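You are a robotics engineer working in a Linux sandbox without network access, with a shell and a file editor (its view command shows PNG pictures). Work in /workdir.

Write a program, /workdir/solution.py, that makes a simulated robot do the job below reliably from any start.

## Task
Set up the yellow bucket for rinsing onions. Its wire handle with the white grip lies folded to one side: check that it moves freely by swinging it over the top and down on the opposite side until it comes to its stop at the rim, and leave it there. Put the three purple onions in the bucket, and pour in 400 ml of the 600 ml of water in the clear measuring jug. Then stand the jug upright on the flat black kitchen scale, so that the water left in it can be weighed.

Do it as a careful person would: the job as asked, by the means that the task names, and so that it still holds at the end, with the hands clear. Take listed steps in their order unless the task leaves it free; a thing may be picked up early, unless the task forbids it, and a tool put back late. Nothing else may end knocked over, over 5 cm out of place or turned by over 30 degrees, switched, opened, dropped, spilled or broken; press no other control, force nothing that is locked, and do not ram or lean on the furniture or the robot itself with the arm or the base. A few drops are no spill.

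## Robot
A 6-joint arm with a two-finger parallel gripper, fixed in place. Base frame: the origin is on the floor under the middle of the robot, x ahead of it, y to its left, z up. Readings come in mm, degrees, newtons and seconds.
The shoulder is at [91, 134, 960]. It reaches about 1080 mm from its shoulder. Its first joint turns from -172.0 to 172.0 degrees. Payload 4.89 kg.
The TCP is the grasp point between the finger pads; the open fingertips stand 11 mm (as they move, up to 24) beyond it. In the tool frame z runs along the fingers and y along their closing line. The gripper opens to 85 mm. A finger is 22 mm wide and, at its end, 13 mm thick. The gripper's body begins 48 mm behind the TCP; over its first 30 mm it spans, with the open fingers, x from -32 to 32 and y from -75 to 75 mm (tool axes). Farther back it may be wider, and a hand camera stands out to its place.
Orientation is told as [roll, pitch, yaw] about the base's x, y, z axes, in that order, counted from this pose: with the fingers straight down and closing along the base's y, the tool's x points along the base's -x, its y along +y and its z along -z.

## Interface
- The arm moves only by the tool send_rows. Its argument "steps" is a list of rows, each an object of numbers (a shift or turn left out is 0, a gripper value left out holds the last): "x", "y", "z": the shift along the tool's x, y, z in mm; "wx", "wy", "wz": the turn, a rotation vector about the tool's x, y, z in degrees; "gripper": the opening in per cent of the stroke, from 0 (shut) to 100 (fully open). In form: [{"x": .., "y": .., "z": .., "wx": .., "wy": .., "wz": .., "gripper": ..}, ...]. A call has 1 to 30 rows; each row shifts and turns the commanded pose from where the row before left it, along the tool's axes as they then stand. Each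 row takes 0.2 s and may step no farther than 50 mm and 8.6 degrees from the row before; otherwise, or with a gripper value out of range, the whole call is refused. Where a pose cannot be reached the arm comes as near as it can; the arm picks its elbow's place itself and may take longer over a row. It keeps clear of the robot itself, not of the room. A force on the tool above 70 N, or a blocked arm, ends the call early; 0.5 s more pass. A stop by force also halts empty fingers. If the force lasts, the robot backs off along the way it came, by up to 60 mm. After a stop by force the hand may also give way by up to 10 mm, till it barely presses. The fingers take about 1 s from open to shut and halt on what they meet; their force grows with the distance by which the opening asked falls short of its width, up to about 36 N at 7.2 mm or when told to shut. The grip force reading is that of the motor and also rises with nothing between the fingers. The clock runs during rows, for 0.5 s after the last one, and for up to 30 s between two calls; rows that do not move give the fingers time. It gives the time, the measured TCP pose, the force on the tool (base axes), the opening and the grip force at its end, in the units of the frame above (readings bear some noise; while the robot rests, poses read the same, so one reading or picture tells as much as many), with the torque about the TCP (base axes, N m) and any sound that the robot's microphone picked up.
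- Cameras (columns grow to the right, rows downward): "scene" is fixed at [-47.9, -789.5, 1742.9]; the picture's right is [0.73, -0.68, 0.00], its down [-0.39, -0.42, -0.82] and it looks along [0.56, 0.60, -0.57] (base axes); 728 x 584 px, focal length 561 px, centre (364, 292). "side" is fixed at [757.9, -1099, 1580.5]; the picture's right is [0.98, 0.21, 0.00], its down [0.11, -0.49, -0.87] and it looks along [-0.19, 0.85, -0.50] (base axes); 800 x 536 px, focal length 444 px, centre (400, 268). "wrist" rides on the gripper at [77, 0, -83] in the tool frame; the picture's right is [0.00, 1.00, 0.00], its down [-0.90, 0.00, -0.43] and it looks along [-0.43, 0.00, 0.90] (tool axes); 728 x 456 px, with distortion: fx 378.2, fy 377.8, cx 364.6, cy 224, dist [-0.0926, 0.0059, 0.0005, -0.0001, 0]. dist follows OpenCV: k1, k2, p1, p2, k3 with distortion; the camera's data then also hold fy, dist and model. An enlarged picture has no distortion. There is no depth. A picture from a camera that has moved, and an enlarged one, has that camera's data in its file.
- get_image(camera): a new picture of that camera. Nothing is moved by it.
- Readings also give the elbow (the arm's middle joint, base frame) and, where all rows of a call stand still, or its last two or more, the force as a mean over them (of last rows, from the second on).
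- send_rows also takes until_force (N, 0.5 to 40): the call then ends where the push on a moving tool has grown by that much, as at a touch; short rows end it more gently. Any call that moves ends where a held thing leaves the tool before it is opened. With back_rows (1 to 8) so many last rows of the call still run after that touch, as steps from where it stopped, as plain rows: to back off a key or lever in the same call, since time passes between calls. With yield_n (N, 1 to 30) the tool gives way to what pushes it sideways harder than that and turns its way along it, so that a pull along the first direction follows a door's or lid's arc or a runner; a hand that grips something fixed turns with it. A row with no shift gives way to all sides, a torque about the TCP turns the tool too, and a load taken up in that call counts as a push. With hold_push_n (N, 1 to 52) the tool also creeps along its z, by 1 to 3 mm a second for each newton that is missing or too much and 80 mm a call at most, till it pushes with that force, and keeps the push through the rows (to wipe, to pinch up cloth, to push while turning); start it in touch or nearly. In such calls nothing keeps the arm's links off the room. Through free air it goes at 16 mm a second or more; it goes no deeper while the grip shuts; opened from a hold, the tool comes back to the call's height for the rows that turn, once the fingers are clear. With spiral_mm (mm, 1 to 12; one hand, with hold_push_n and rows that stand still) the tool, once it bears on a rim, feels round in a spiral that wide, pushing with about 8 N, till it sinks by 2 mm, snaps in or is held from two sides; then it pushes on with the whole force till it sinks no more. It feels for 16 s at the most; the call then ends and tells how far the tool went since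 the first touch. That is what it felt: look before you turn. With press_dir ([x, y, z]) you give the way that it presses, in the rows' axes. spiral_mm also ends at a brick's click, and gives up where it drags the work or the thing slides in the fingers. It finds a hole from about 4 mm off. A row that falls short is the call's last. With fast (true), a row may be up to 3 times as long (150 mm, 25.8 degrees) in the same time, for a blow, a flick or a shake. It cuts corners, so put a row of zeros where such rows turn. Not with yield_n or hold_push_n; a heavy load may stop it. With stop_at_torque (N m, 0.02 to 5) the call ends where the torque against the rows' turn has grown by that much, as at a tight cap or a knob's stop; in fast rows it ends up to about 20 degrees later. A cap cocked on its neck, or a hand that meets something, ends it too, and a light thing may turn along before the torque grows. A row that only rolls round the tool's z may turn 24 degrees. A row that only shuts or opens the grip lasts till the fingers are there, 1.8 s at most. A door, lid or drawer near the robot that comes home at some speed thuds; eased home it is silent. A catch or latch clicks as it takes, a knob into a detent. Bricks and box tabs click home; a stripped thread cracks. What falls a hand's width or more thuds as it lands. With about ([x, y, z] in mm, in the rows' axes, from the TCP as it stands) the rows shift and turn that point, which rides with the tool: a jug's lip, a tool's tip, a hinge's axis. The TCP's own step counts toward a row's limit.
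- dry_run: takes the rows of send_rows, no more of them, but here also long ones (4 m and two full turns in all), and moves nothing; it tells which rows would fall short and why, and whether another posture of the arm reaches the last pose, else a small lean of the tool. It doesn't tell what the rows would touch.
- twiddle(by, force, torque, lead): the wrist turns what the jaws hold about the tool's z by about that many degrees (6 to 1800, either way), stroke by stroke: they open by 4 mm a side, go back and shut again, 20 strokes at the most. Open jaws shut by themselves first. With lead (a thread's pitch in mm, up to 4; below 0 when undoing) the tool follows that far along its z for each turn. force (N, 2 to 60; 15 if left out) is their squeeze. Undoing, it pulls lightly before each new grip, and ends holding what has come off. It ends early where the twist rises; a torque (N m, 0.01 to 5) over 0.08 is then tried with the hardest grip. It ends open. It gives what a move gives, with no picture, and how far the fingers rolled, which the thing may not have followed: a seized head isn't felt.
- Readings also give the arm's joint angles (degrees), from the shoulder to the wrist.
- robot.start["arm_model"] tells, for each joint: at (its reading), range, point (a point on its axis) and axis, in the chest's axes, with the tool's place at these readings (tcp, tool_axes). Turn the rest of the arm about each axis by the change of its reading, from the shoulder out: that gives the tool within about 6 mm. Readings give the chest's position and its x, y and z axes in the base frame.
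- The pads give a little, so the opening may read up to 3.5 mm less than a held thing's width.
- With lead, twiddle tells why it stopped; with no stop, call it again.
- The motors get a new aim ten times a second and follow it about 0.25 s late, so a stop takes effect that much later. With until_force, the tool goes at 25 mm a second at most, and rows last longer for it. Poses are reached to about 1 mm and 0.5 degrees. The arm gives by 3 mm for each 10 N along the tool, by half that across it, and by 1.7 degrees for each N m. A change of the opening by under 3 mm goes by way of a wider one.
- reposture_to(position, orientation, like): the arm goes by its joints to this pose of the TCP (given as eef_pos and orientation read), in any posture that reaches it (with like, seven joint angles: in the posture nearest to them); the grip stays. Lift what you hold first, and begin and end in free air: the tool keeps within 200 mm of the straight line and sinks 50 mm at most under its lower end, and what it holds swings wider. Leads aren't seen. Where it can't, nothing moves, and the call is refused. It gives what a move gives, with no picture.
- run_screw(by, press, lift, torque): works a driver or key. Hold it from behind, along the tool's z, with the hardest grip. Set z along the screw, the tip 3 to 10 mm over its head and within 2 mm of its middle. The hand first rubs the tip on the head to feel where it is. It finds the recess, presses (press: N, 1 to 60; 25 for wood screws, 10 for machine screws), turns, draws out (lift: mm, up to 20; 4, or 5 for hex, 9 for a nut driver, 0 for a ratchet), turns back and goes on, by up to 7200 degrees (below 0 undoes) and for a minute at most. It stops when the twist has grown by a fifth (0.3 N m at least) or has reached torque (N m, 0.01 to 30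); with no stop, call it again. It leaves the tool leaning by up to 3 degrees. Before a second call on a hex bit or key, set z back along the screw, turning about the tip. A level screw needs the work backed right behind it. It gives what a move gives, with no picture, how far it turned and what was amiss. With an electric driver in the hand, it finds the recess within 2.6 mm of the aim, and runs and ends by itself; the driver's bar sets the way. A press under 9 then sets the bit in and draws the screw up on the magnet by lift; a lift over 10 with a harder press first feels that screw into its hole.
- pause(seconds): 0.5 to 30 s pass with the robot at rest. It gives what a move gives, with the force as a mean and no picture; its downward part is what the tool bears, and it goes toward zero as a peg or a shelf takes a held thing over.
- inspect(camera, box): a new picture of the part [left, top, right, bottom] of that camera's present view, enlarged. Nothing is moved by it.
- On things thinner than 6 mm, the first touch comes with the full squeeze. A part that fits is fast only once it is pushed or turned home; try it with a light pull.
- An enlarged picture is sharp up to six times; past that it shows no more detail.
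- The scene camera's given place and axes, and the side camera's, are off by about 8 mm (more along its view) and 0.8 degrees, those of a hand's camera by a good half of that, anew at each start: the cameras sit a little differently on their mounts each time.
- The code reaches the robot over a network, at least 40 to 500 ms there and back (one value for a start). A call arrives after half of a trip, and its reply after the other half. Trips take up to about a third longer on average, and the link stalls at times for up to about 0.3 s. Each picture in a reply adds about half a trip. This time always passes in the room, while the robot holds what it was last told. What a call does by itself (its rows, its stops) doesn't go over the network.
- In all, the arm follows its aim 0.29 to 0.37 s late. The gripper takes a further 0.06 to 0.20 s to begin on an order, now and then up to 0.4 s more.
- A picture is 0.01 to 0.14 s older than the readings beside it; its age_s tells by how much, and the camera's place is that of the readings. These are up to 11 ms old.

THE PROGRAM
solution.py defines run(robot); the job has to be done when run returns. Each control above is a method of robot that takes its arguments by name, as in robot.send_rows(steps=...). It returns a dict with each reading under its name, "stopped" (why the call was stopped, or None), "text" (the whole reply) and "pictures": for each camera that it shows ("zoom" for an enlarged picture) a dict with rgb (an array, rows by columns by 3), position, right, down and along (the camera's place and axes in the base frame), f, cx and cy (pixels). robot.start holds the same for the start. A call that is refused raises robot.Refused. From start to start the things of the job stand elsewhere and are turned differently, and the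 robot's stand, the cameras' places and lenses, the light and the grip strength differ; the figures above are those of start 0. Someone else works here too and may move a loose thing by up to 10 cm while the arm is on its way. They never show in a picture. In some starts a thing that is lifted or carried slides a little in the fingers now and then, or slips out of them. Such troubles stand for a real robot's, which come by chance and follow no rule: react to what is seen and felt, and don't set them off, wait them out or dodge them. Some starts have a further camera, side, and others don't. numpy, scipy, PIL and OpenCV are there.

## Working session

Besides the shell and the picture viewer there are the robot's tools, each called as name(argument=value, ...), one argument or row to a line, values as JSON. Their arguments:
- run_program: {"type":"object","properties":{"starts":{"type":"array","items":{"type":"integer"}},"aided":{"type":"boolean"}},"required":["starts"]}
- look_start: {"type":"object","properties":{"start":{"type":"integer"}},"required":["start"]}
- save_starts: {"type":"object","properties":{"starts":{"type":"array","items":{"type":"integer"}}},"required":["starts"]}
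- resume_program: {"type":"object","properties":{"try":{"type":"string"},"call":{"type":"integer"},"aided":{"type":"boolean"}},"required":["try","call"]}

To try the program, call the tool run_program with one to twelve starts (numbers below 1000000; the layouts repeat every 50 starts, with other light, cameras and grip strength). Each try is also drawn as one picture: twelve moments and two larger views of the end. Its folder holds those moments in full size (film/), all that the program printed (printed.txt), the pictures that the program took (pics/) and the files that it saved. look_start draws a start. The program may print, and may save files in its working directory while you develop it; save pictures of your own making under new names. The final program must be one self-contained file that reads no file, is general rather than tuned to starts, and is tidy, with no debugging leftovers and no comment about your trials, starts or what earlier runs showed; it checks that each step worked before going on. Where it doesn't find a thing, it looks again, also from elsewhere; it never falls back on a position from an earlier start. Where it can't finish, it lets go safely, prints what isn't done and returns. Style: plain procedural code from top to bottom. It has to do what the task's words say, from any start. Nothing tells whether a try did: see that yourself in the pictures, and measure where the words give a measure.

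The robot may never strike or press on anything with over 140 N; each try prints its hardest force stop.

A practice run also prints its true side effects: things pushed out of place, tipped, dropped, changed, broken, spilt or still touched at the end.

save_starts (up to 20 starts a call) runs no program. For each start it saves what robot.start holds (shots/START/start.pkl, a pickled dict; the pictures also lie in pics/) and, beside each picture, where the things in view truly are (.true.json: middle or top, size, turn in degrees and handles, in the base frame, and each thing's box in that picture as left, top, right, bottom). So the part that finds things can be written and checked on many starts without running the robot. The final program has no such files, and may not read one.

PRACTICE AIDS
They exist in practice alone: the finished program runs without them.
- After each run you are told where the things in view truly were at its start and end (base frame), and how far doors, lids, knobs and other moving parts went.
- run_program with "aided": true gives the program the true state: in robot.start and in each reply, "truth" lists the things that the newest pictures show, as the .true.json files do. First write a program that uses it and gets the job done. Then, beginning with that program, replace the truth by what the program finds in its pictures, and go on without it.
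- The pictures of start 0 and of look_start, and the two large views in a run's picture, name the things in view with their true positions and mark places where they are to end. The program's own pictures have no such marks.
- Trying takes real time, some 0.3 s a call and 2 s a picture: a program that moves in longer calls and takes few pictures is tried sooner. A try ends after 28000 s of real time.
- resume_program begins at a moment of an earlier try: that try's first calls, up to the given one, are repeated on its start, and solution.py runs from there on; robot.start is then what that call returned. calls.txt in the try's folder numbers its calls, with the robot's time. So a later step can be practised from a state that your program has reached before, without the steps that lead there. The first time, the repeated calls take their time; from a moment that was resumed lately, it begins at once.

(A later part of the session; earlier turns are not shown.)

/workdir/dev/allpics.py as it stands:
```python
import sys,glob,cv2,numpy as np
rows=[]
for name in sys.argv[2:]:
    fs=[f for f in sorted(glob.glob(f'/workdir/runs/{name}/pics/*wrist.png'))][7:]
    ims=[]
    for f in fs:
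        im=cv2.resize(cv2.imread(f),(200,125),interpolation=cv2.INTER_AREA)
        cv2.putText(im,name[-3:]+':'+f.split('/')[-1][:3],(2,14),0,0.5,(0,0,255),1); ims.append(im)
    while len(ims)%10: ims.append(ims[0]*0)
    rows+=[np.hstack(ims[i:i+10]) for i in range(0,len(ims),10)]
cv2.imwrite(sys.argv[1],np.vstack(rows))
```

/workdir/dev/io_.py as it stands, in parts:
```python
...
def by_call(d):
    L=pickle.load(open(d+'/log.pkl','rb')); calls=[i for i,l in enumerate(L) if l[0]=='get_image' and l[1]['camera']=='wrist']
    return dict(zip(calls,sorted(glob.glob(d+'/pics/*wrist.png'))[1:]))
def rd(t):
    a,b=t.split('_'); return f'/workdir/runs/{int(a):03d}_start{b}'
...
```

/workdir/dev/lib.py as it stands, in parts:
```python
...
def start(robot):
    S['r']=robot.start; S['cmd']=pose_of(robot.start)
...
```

View /workdir/m0.png

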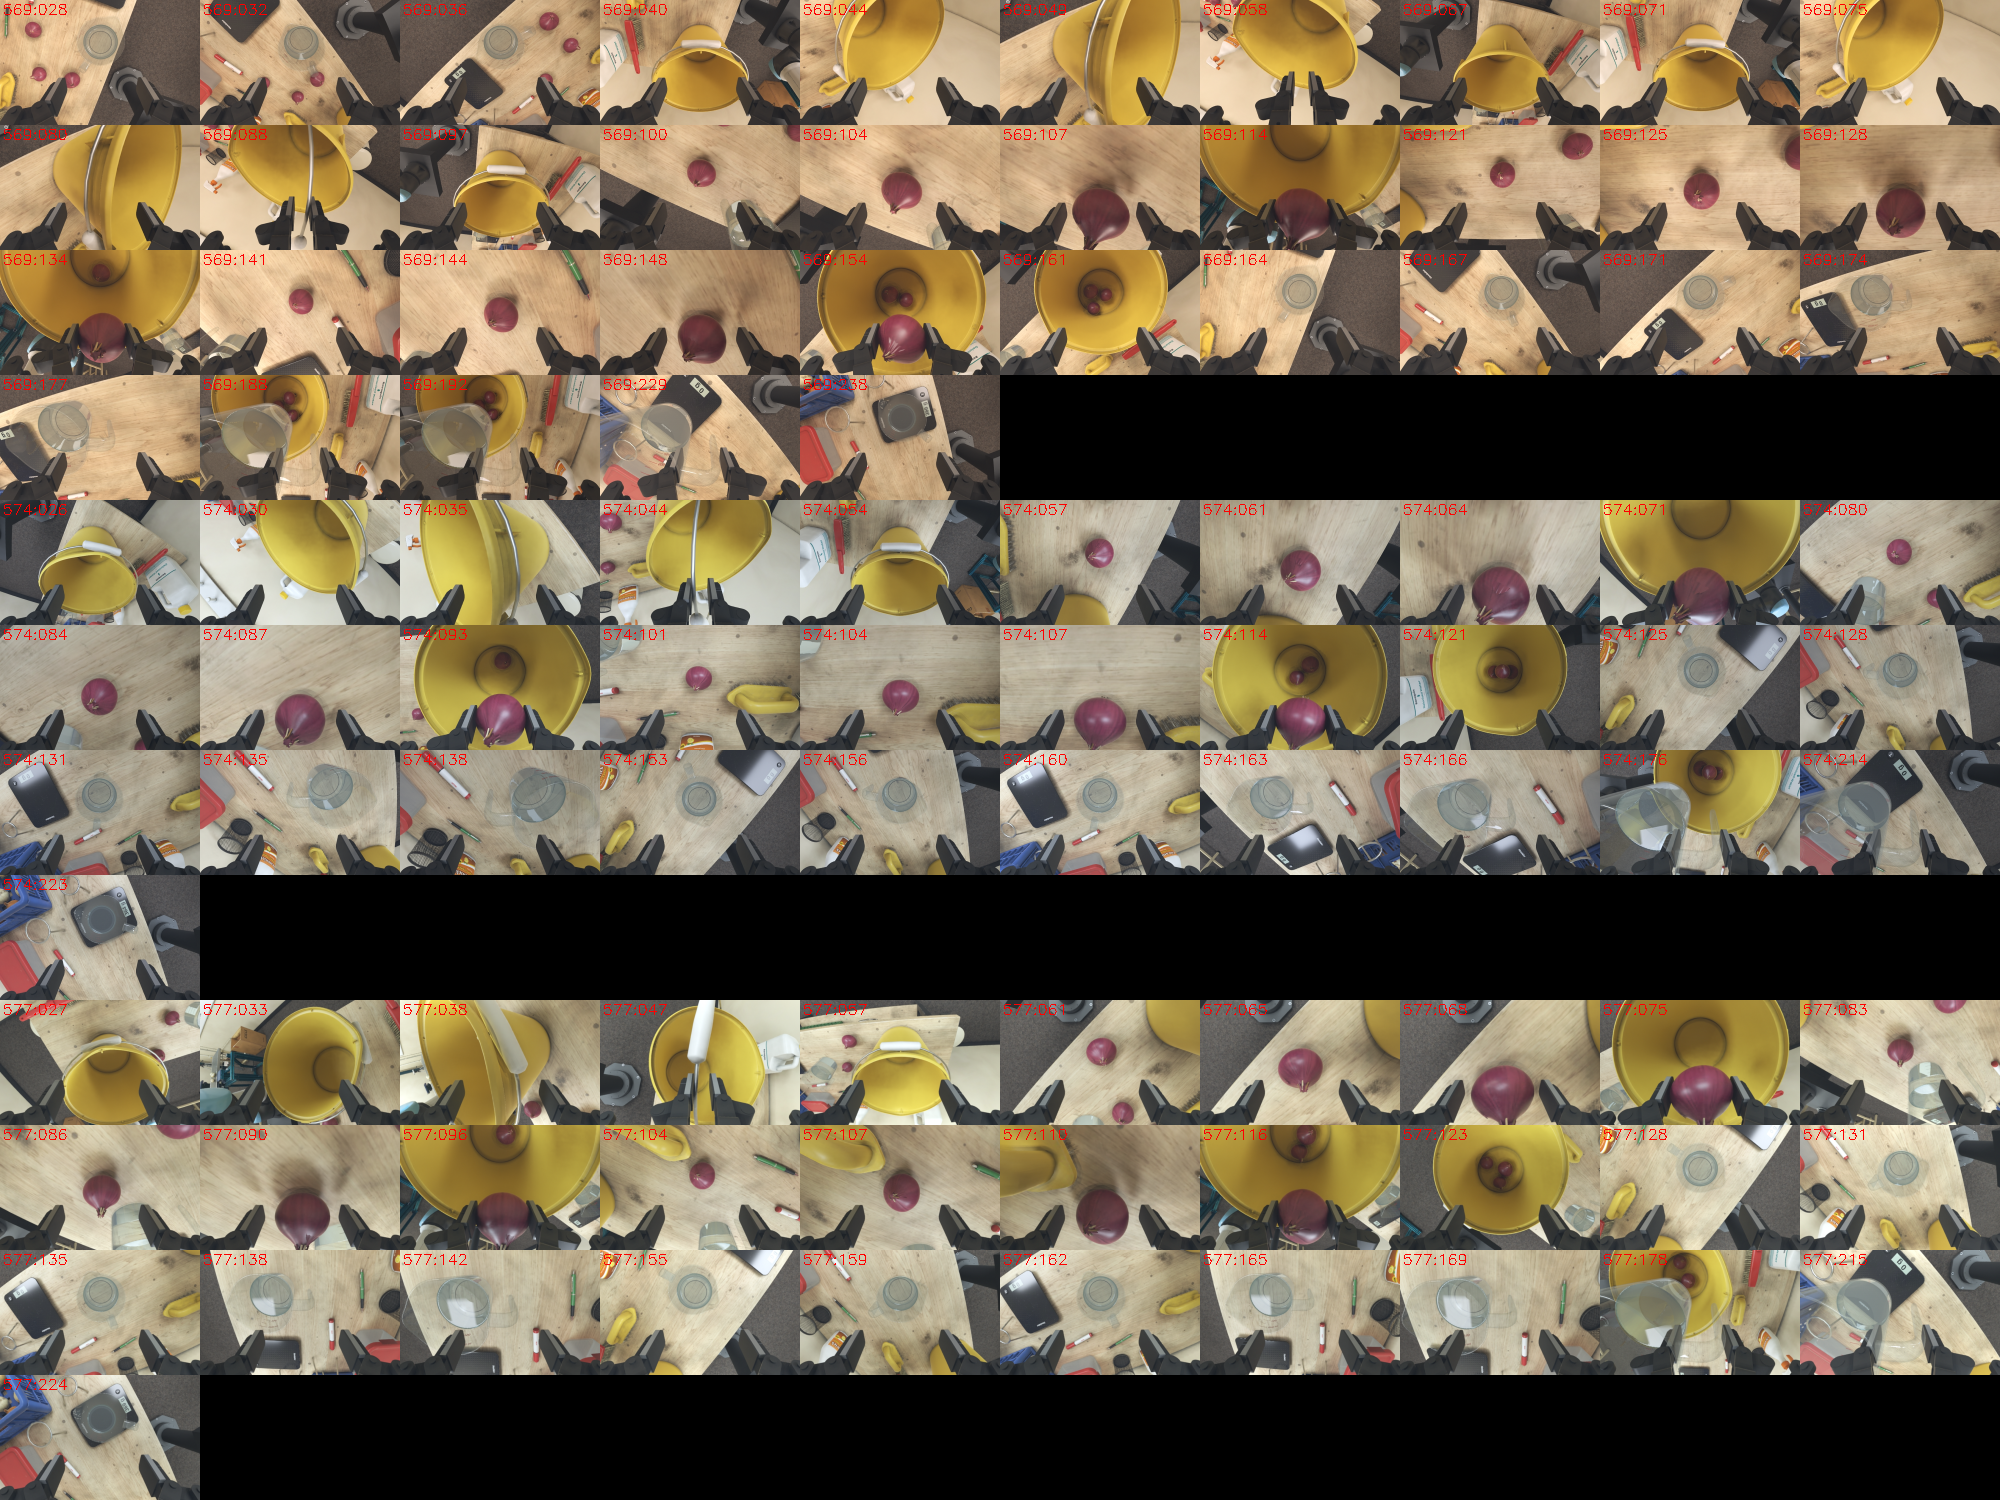

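View /workdir/m1.png

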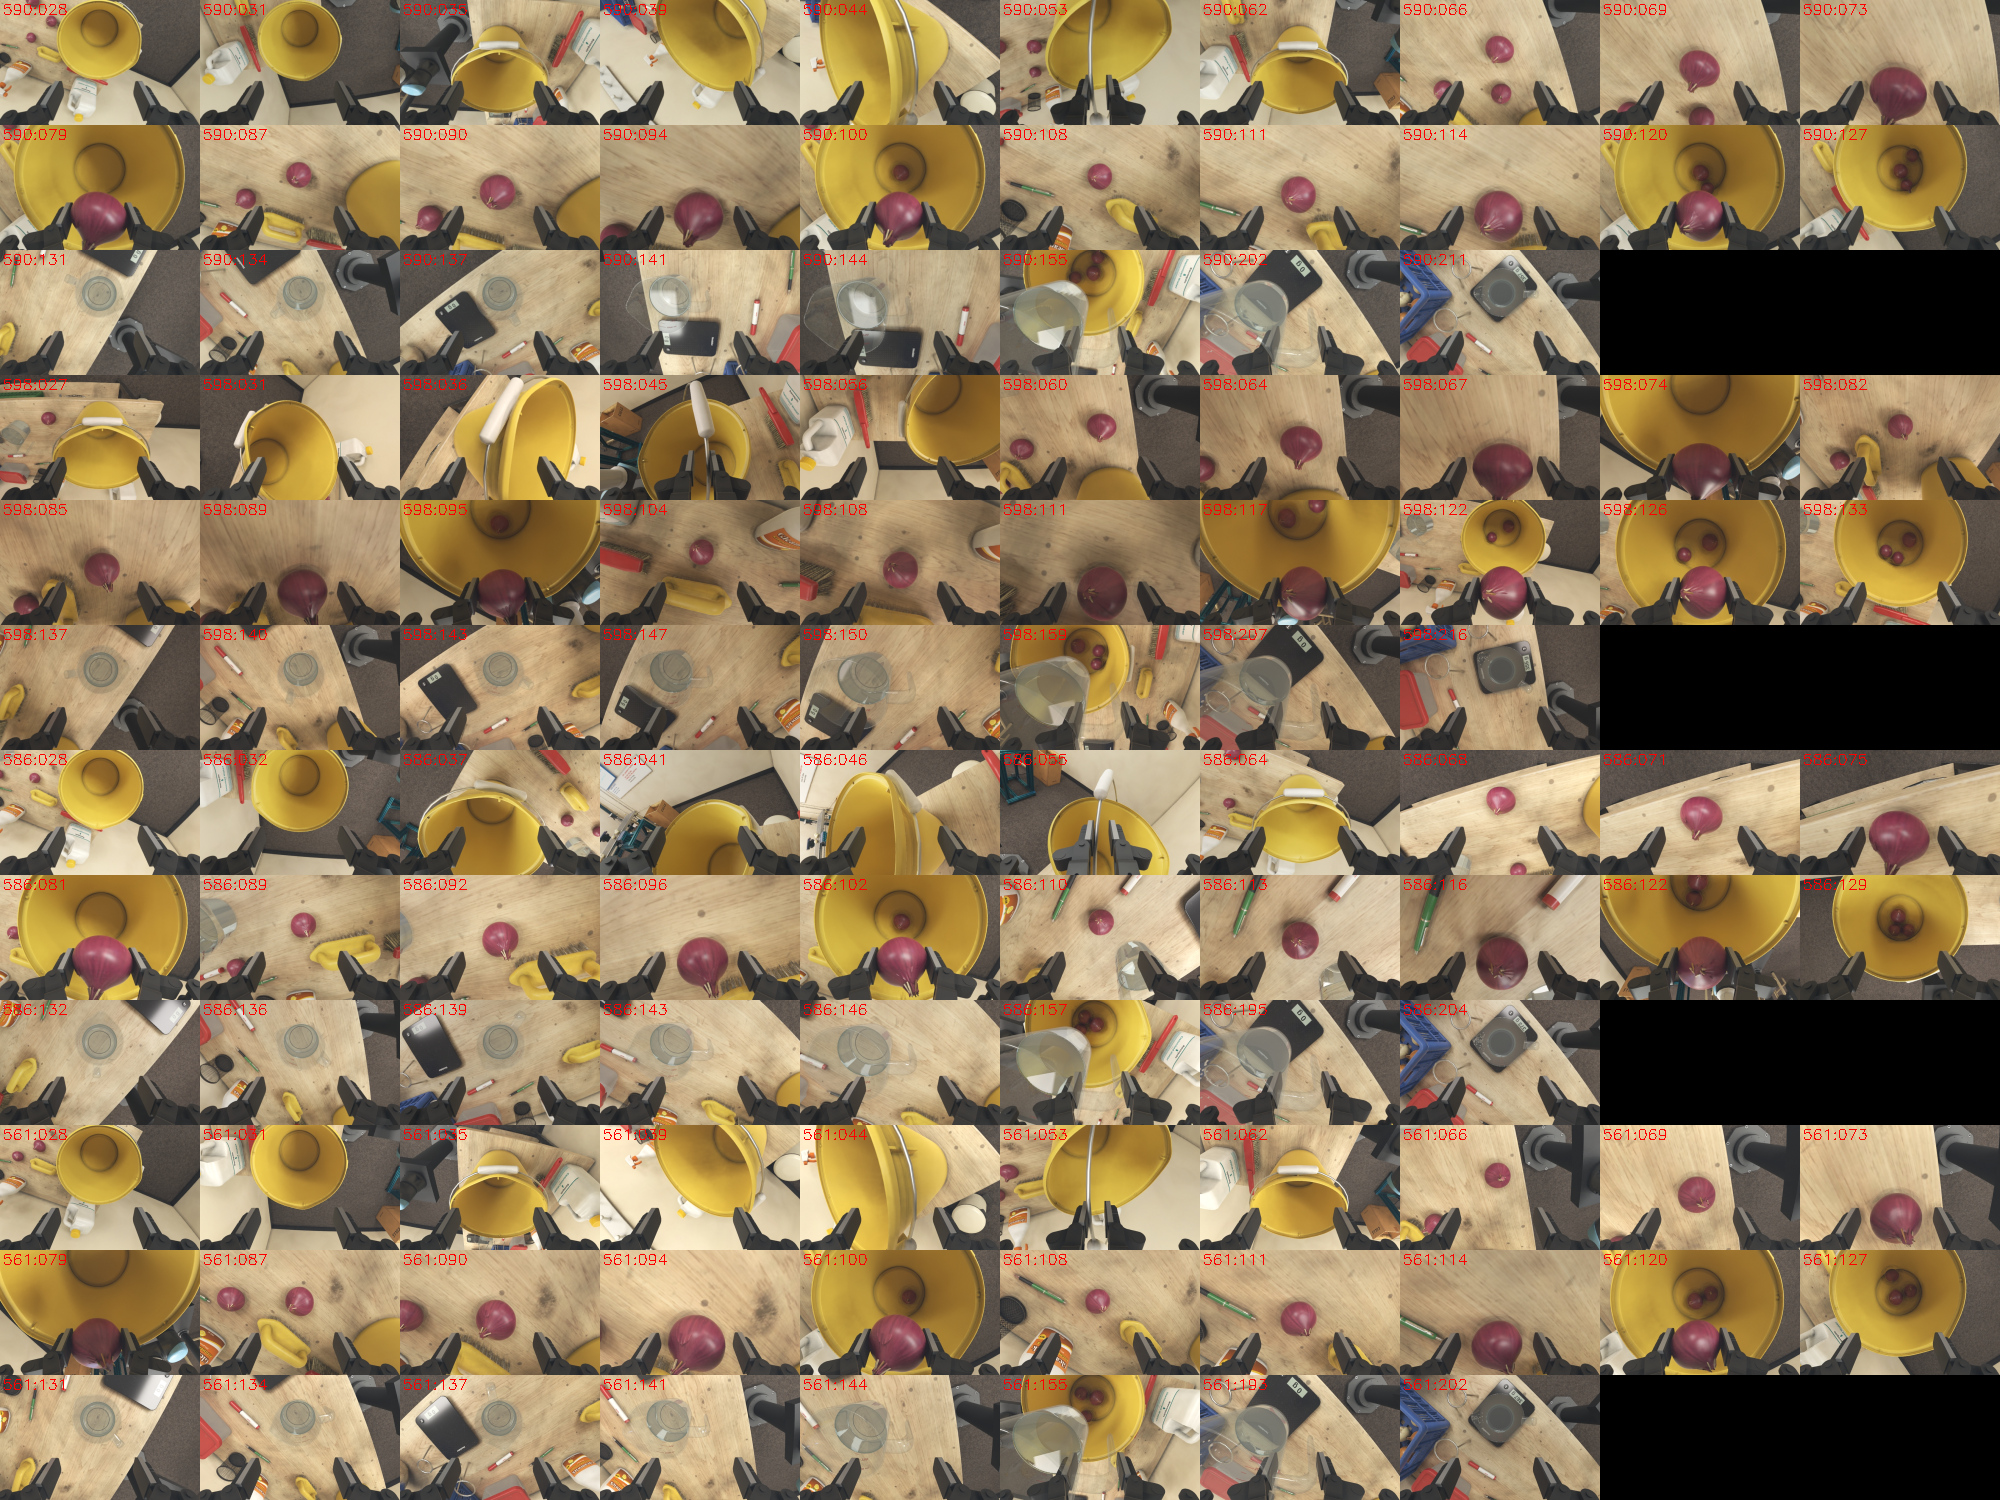

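```bash
cd /workdir; cat dev/io_.py | head -30; python3 - <<'E'
import sys; sys.path.insert(0,'dev'); sys.path.insert(0,'.')
import io_
for name,a,b in (('059_start574',138,153),('059_start577',142,155)):
    B=io_.by_call(io_.rd(name)); inv={int(v.split('/')[-1][:3]):k for k,v in B.items()}
    L=open(f'runs/{name}/calls.txt').read().splitlines()
    print(name); print('\n'.join(L[inv[a]-1:inv[b]]))
E
python3 dev/allpics.py m0.png 053_start506 053_start513 053_start510 053_start542
```

```text
import json,cv2,numpy as np,glob,os
def load(f):
    f=f.replace('.png','').replace('.json','')
    c=json.load(open(f+'.json'))
    for k in ('position','right','down','along','dist'):
        if k in c: c[k]=np.array(c[k],float)
    c['rgb']=cv2.imread(f+'.png')[:,:,::-1].copy()
    return c
def run_dir(n): return glob.glob(f'/workdir/runs/{n:03d}_*')[0]
def pic(n,k): return load(glob.glob(run_dir(n)+f'/pics/{k:03d}_*.png')[0])
def save(f,rgb): cv2.imwrite(f,np.ascontiguousarray(rgb[:,:,::-1]) if rgb.ndim==3 else rgb)
import pickle
def by_call(d):
    L=pickle.load(open(d+'/log.pkl','rb')); calls=[i for i,l in enumerate(L) if l[0]=='get_image' and l[1]['camera']=='wrist']
    return dict(zip(calls,sorted(glob.glob(d+'/pics/*wrist.png'))[1:]))
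def rd(t):
    a,b=t.split('_'); return f'/workdir/runs/{int(a):03d}_start{b}'
def cal(d): return pickle.load(open(d+'/cal.pkl','rb'))
def V(r,c):
    import sol
    d=rd(r); s=cal(d); B=by_call(d); return s,sol.mounted(load(B[min(B,key=lambda k:abs(k-c))] if c>0 else list(B.values())[c]),s['mount'])Traceback (most recent call last):
  File "<stdin>", line 4, in <module>
  File "/workdir/dev/io_.py", line 14, in by_call
    L=pickle.load(open(d+'/log.pkl','rb')); calls=[i for i,l in enumerate(L) if l[0]=='get_image' and l[1]['camera']=='wrist']
                  ~~~~^^^^^^^^^^^^^^^^^^^
FileNotFoundError: [Errno 2] No such file or directory: '/workdir/runs/059_startstart574/log.pkl'
```

View /workdir/m0.png

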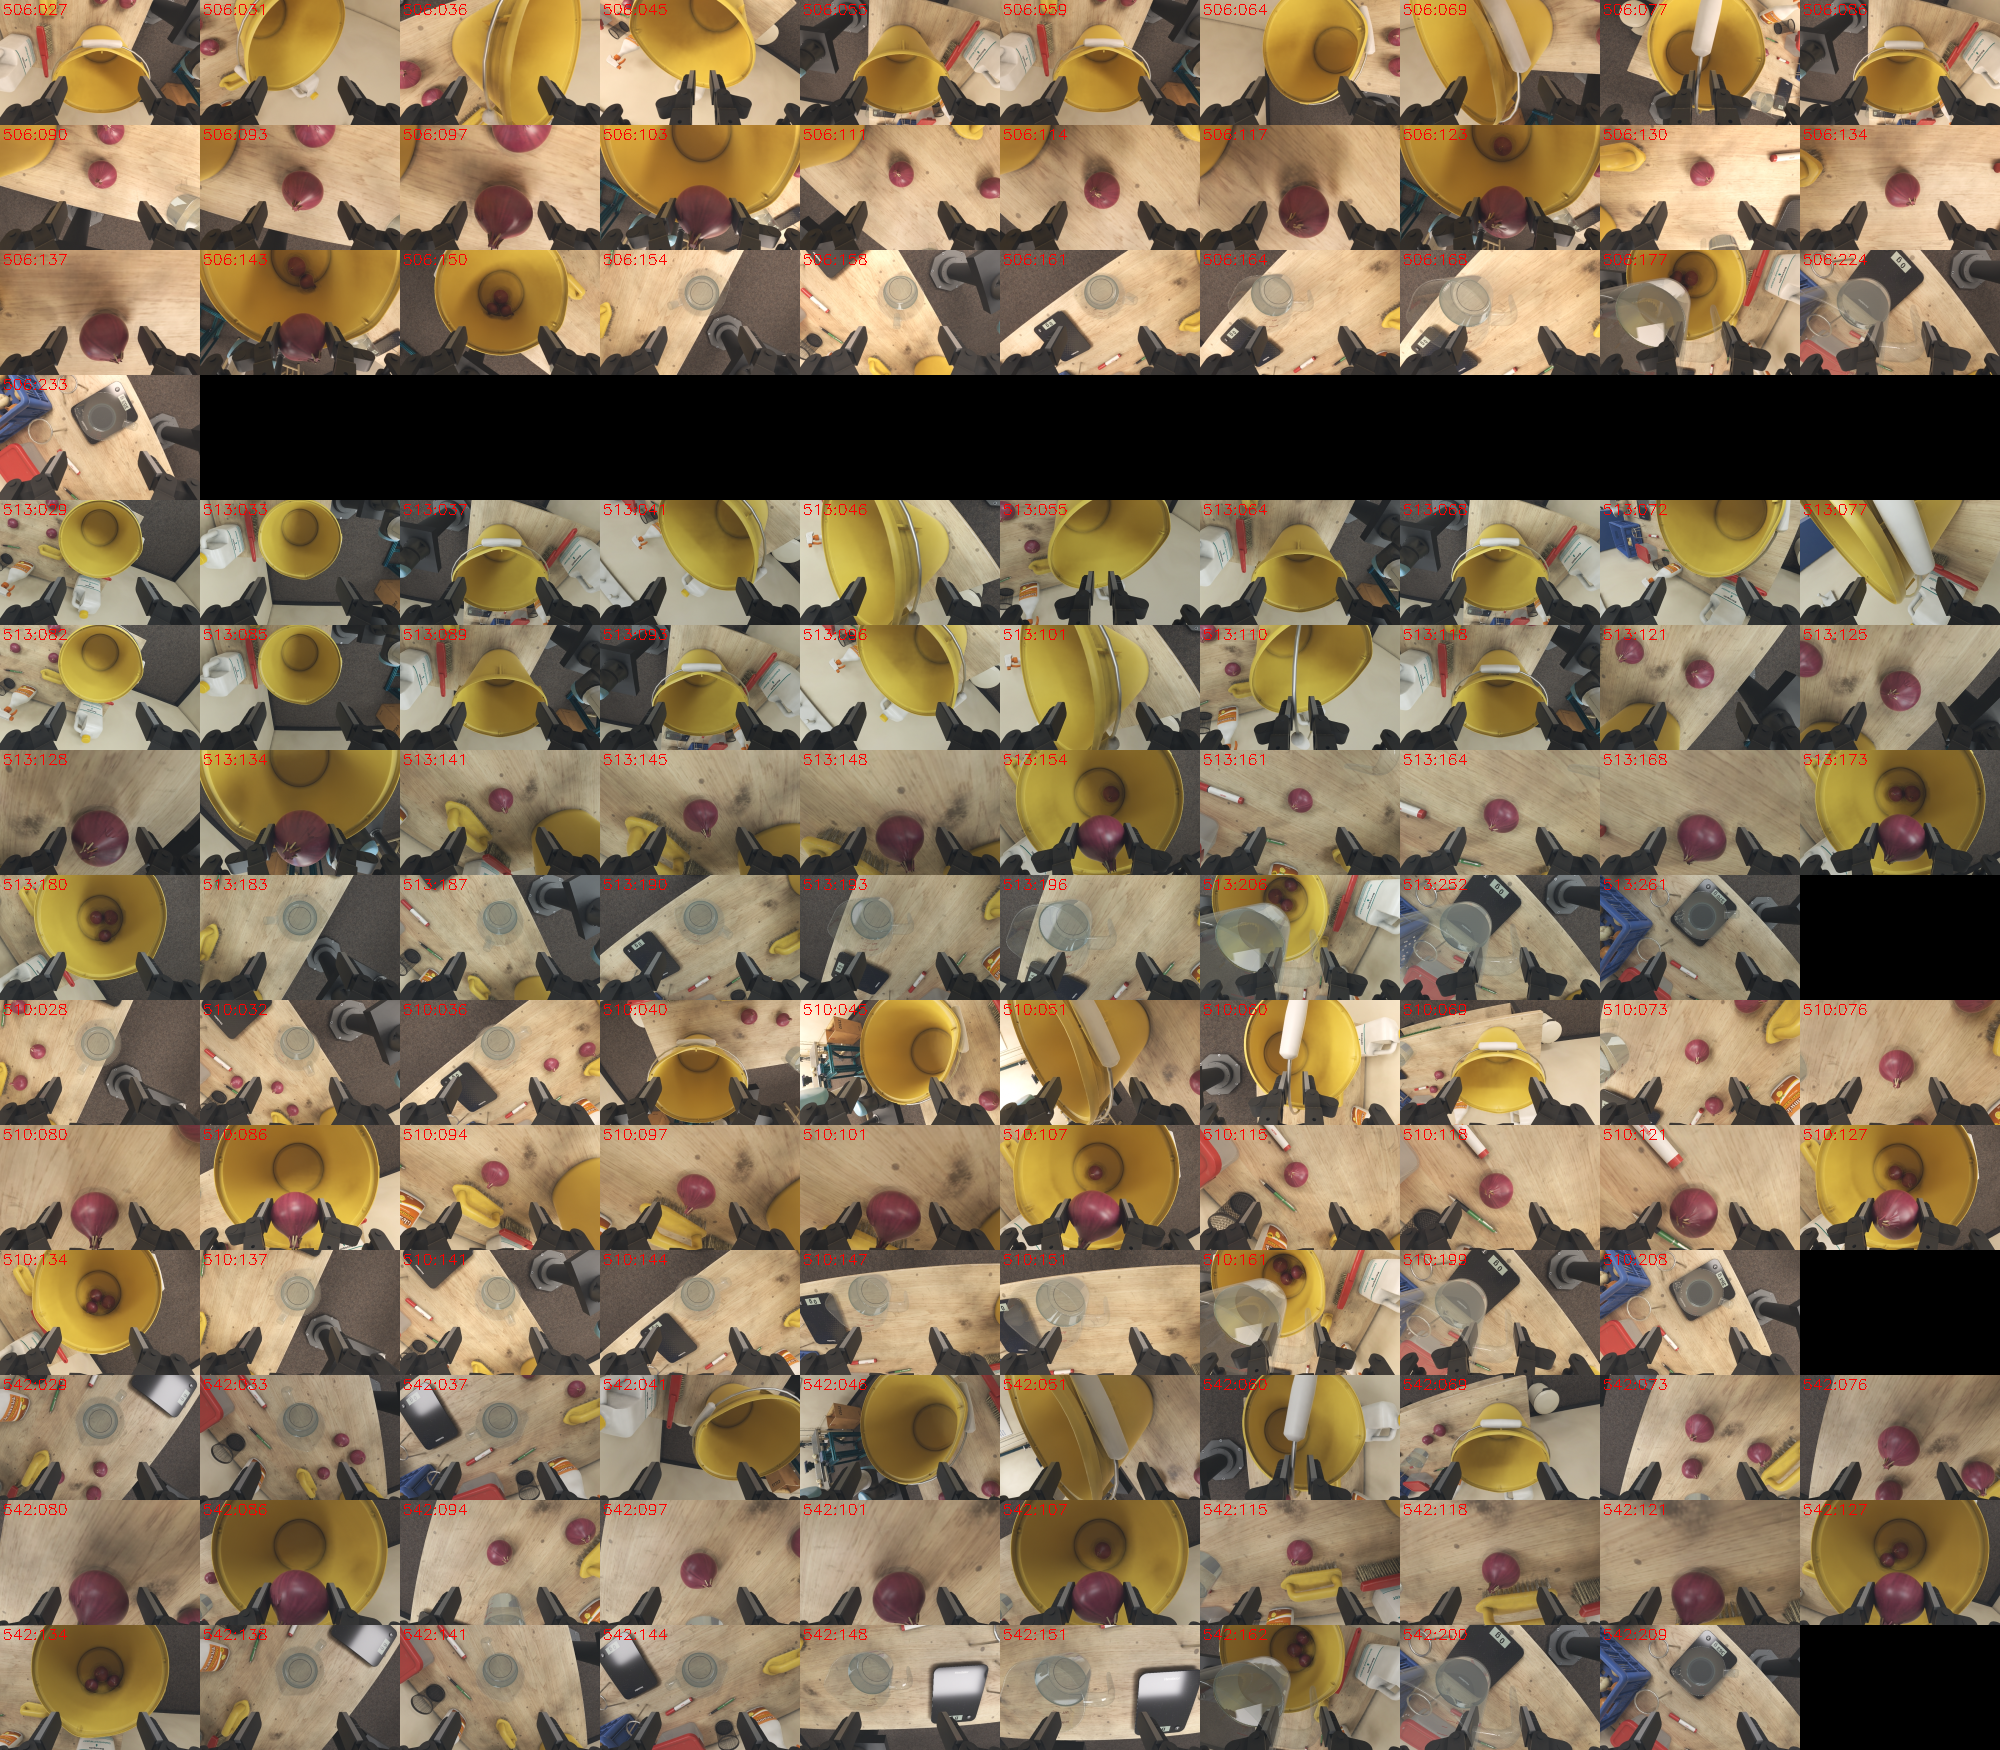

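```bash
cd /workdir; python3 - <<'E'
import glob
for name,a,b in (('059_start574',138,153),('059_start577',142,155)):
    L=open(f'runs/{name}/calls.txt').read().splitlines()
    idx=[i for i,l in enumerate(L) if 'get_image' in l]
    nums=[int(f.split('/')[-1][:3]) for f in sorted(glob.glob(f'runs/{name}/pics/*wrist.png'))[1:]]
    inv=dict(zip(nums,idx))
    print(name); print('\n'.join(L[inv[a]:inv[b]+1]))
E
cmp solution.py runs/059_start552/solution.py && cmp solution.py runs/053_start501/solution.py && echo "same program in both batches"; python3 -m pyflakes solution.py; grep -n "open(\|pickle\|truth\|imwrite\|sleep" solution.py; grep -n "print(" solution.py
```

```text
059_start574
112 265.2 s get_image
113 268.7 s send_rows
114 270.9 s send_rows
115 273.1 s send_rows
116 275.6 s pause
117 278.8 s send_rows
118 287.1 s send_rows
119 288.4 s send_rows
120 290.4 s send_rows
121 292.7 s send_rows
122 294.5 s send_rows
123 297.8 s send_rows
124 298.8 s pause
125 298.9 s get_image
059_start577
113 305.3 s get_image
114 309.0 s send_rows
115 311.6 s send_rows
116 313.9 s send_rows
117 316.8 s pause
118 319.0 s send_rows
119 321.3 s send_rows
120 323.8 s send_rows
121 325.0 s send_rows
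122 332.2 s send_rows
123 333.3 s send_rows
124 334.6 s pause
125 335.0 s get_image
same program in both batches
1543:        print(f'The job is done; {poured:.0f} ml were poured.')
1545:        print(f"Not done: {', '.join(undone)}. Why: {trouble}.")
1549:            print(f'The hand could not let go. Why: {trouble}.')
python3.13: No module named pyflakes
```

```bash
cd /workdir; cat > solution.py <<'E'
def run(robot):
    print(robot.start['text'])
E
```

```text
(no output)
```

resume_program(
  try="059_start577",
  call=118,
)

```text
start 577: the program ran to its end; ended at 314 s after 0 calls; force stops 0; side effects: none; picture: runs/060_start577/film.png
truly, at the start (base frame, mm): bucket handle middle [710.0, 126.0, 1138.0], turned to -93.0 degrees (shut 93.0, open -93.0); red onion middle [509.0, -86.0, 932.0], turned -48.0 degrees; bucket middle [578.0, 135.0, 1032.0], turned -94.0 degrees; red onion middle [662.0, -160.0, 931.0], turned 13.0 degrees; red onion middle [798.0, -140.0, 926.0], turned 1.0 degrees; measuring jug middle [661.0, -278.0, 972.0], turned -1.0 degrees; kitchen scale pan top [612.0, -550.0, 918.0], turned -90.0 degrees
truly, at the end (base frame, mm): bucket handle middle [441.0, 148.0, 1138.0], turned to 93.0 degrees (shut 93.0, open -93.0); red onion middle [590.0, 127.0, 936.0], turned -21.0 degrees; bucket middle [573.0, 138.0, 1032.0], turned -94.0 degrees; red onion middle [524.0, 140.0, 934.0], turned 22.0 degrees; red onion middle [549.0, 81.0, 932.0], turned 39.0 degrees; measuring jug middle [666.0, -276.0, 972.0], turned 1.0 degrees; kitchen scale pan top [612.0, -550.0, 918.0], turned -90.0 degrees; pen middle [904.0, -290.0, 905.0], turned -78.0 degrees; marker pen middle [824.0, -450.0, 909.0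], turned -82.0 degrees; spray bottle trigger middle [1004.0, -133.0, 1125.0], turned to -0.0 degrees (shut 0.0, open 20.0); spray bottle middle [1004.0, -170.0, 1035.0], turned -90.0 degrees; scrubbing brush middle [824.0, -17.0, 942.0], turned -90.0 degrees; pen pot middle [1014.0, -320.0, 949.0], turned -90.0 degrees; kitchen scale middle [594.0, -550.0, 909.0], turned -90.0 degrees; lid middle [974.0, -520.0, 996.0], turned -90.0 degrees; large sizing ring middle [810.0, -614.0, 949.0], turned 0.0 degrees
truly, parts that move: bucket handle turns from 93 (shut) to -93 (open) degrees: -93 at the start, -93 to 93 on the way, 93 at the end; spray bottle trigger turns from 0 (shut) to 20 (open) degrees: -0 at the start, -0 to -0 on the way, -0 at the end; kitchen scale tare button slides from 0 (shut) to 2 (open) mm: -0 at the start, -0 to -0 on the way, -0 at the end; left packing bench drawer slides from 0 (shut) to 415 (open) mm: 0 at the start, 0 to 0 on the way, 0 at the end
t: 314.0
eef_pos: [725.1, -279.6, 1116.8]
orientation: [-2.1, -0.2, -91.8]
wrist_force: [-1.0, -0.4, 1.1]
wrist_torque: [-0.01, -0.02, -0.03]
gripper_width: 0.1
gripper_force: 25.6
joint angles: [-33.1, 32.4, 0.0, 51.3, 82.0, 91.3, 58.7]
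elbow: [254.0, -117.5, 1320.2]
joints allow a turn about the tool's z of: [110.0, -230.0]
chest position: [-0.3, 0.1, 959.9]
chest axes: [[1.0, 0.0, 0.0002], [0.0, 1.0, -0.0001], [-0.0002, 0.0001, 1.0]]
stopped in row 7: the held thing left the tool; the commanded pose is now the measured one
```

```bash
cd /workdir; cp dev/final_053.py solution.py; cmp solution.py runs/059_start598/solution.py && echo "final program restored"; python3 -c "import solution; print(callable(solution.run))"; wc -l solution.py
```

```text
final program restored
True
1549 solution.py
```

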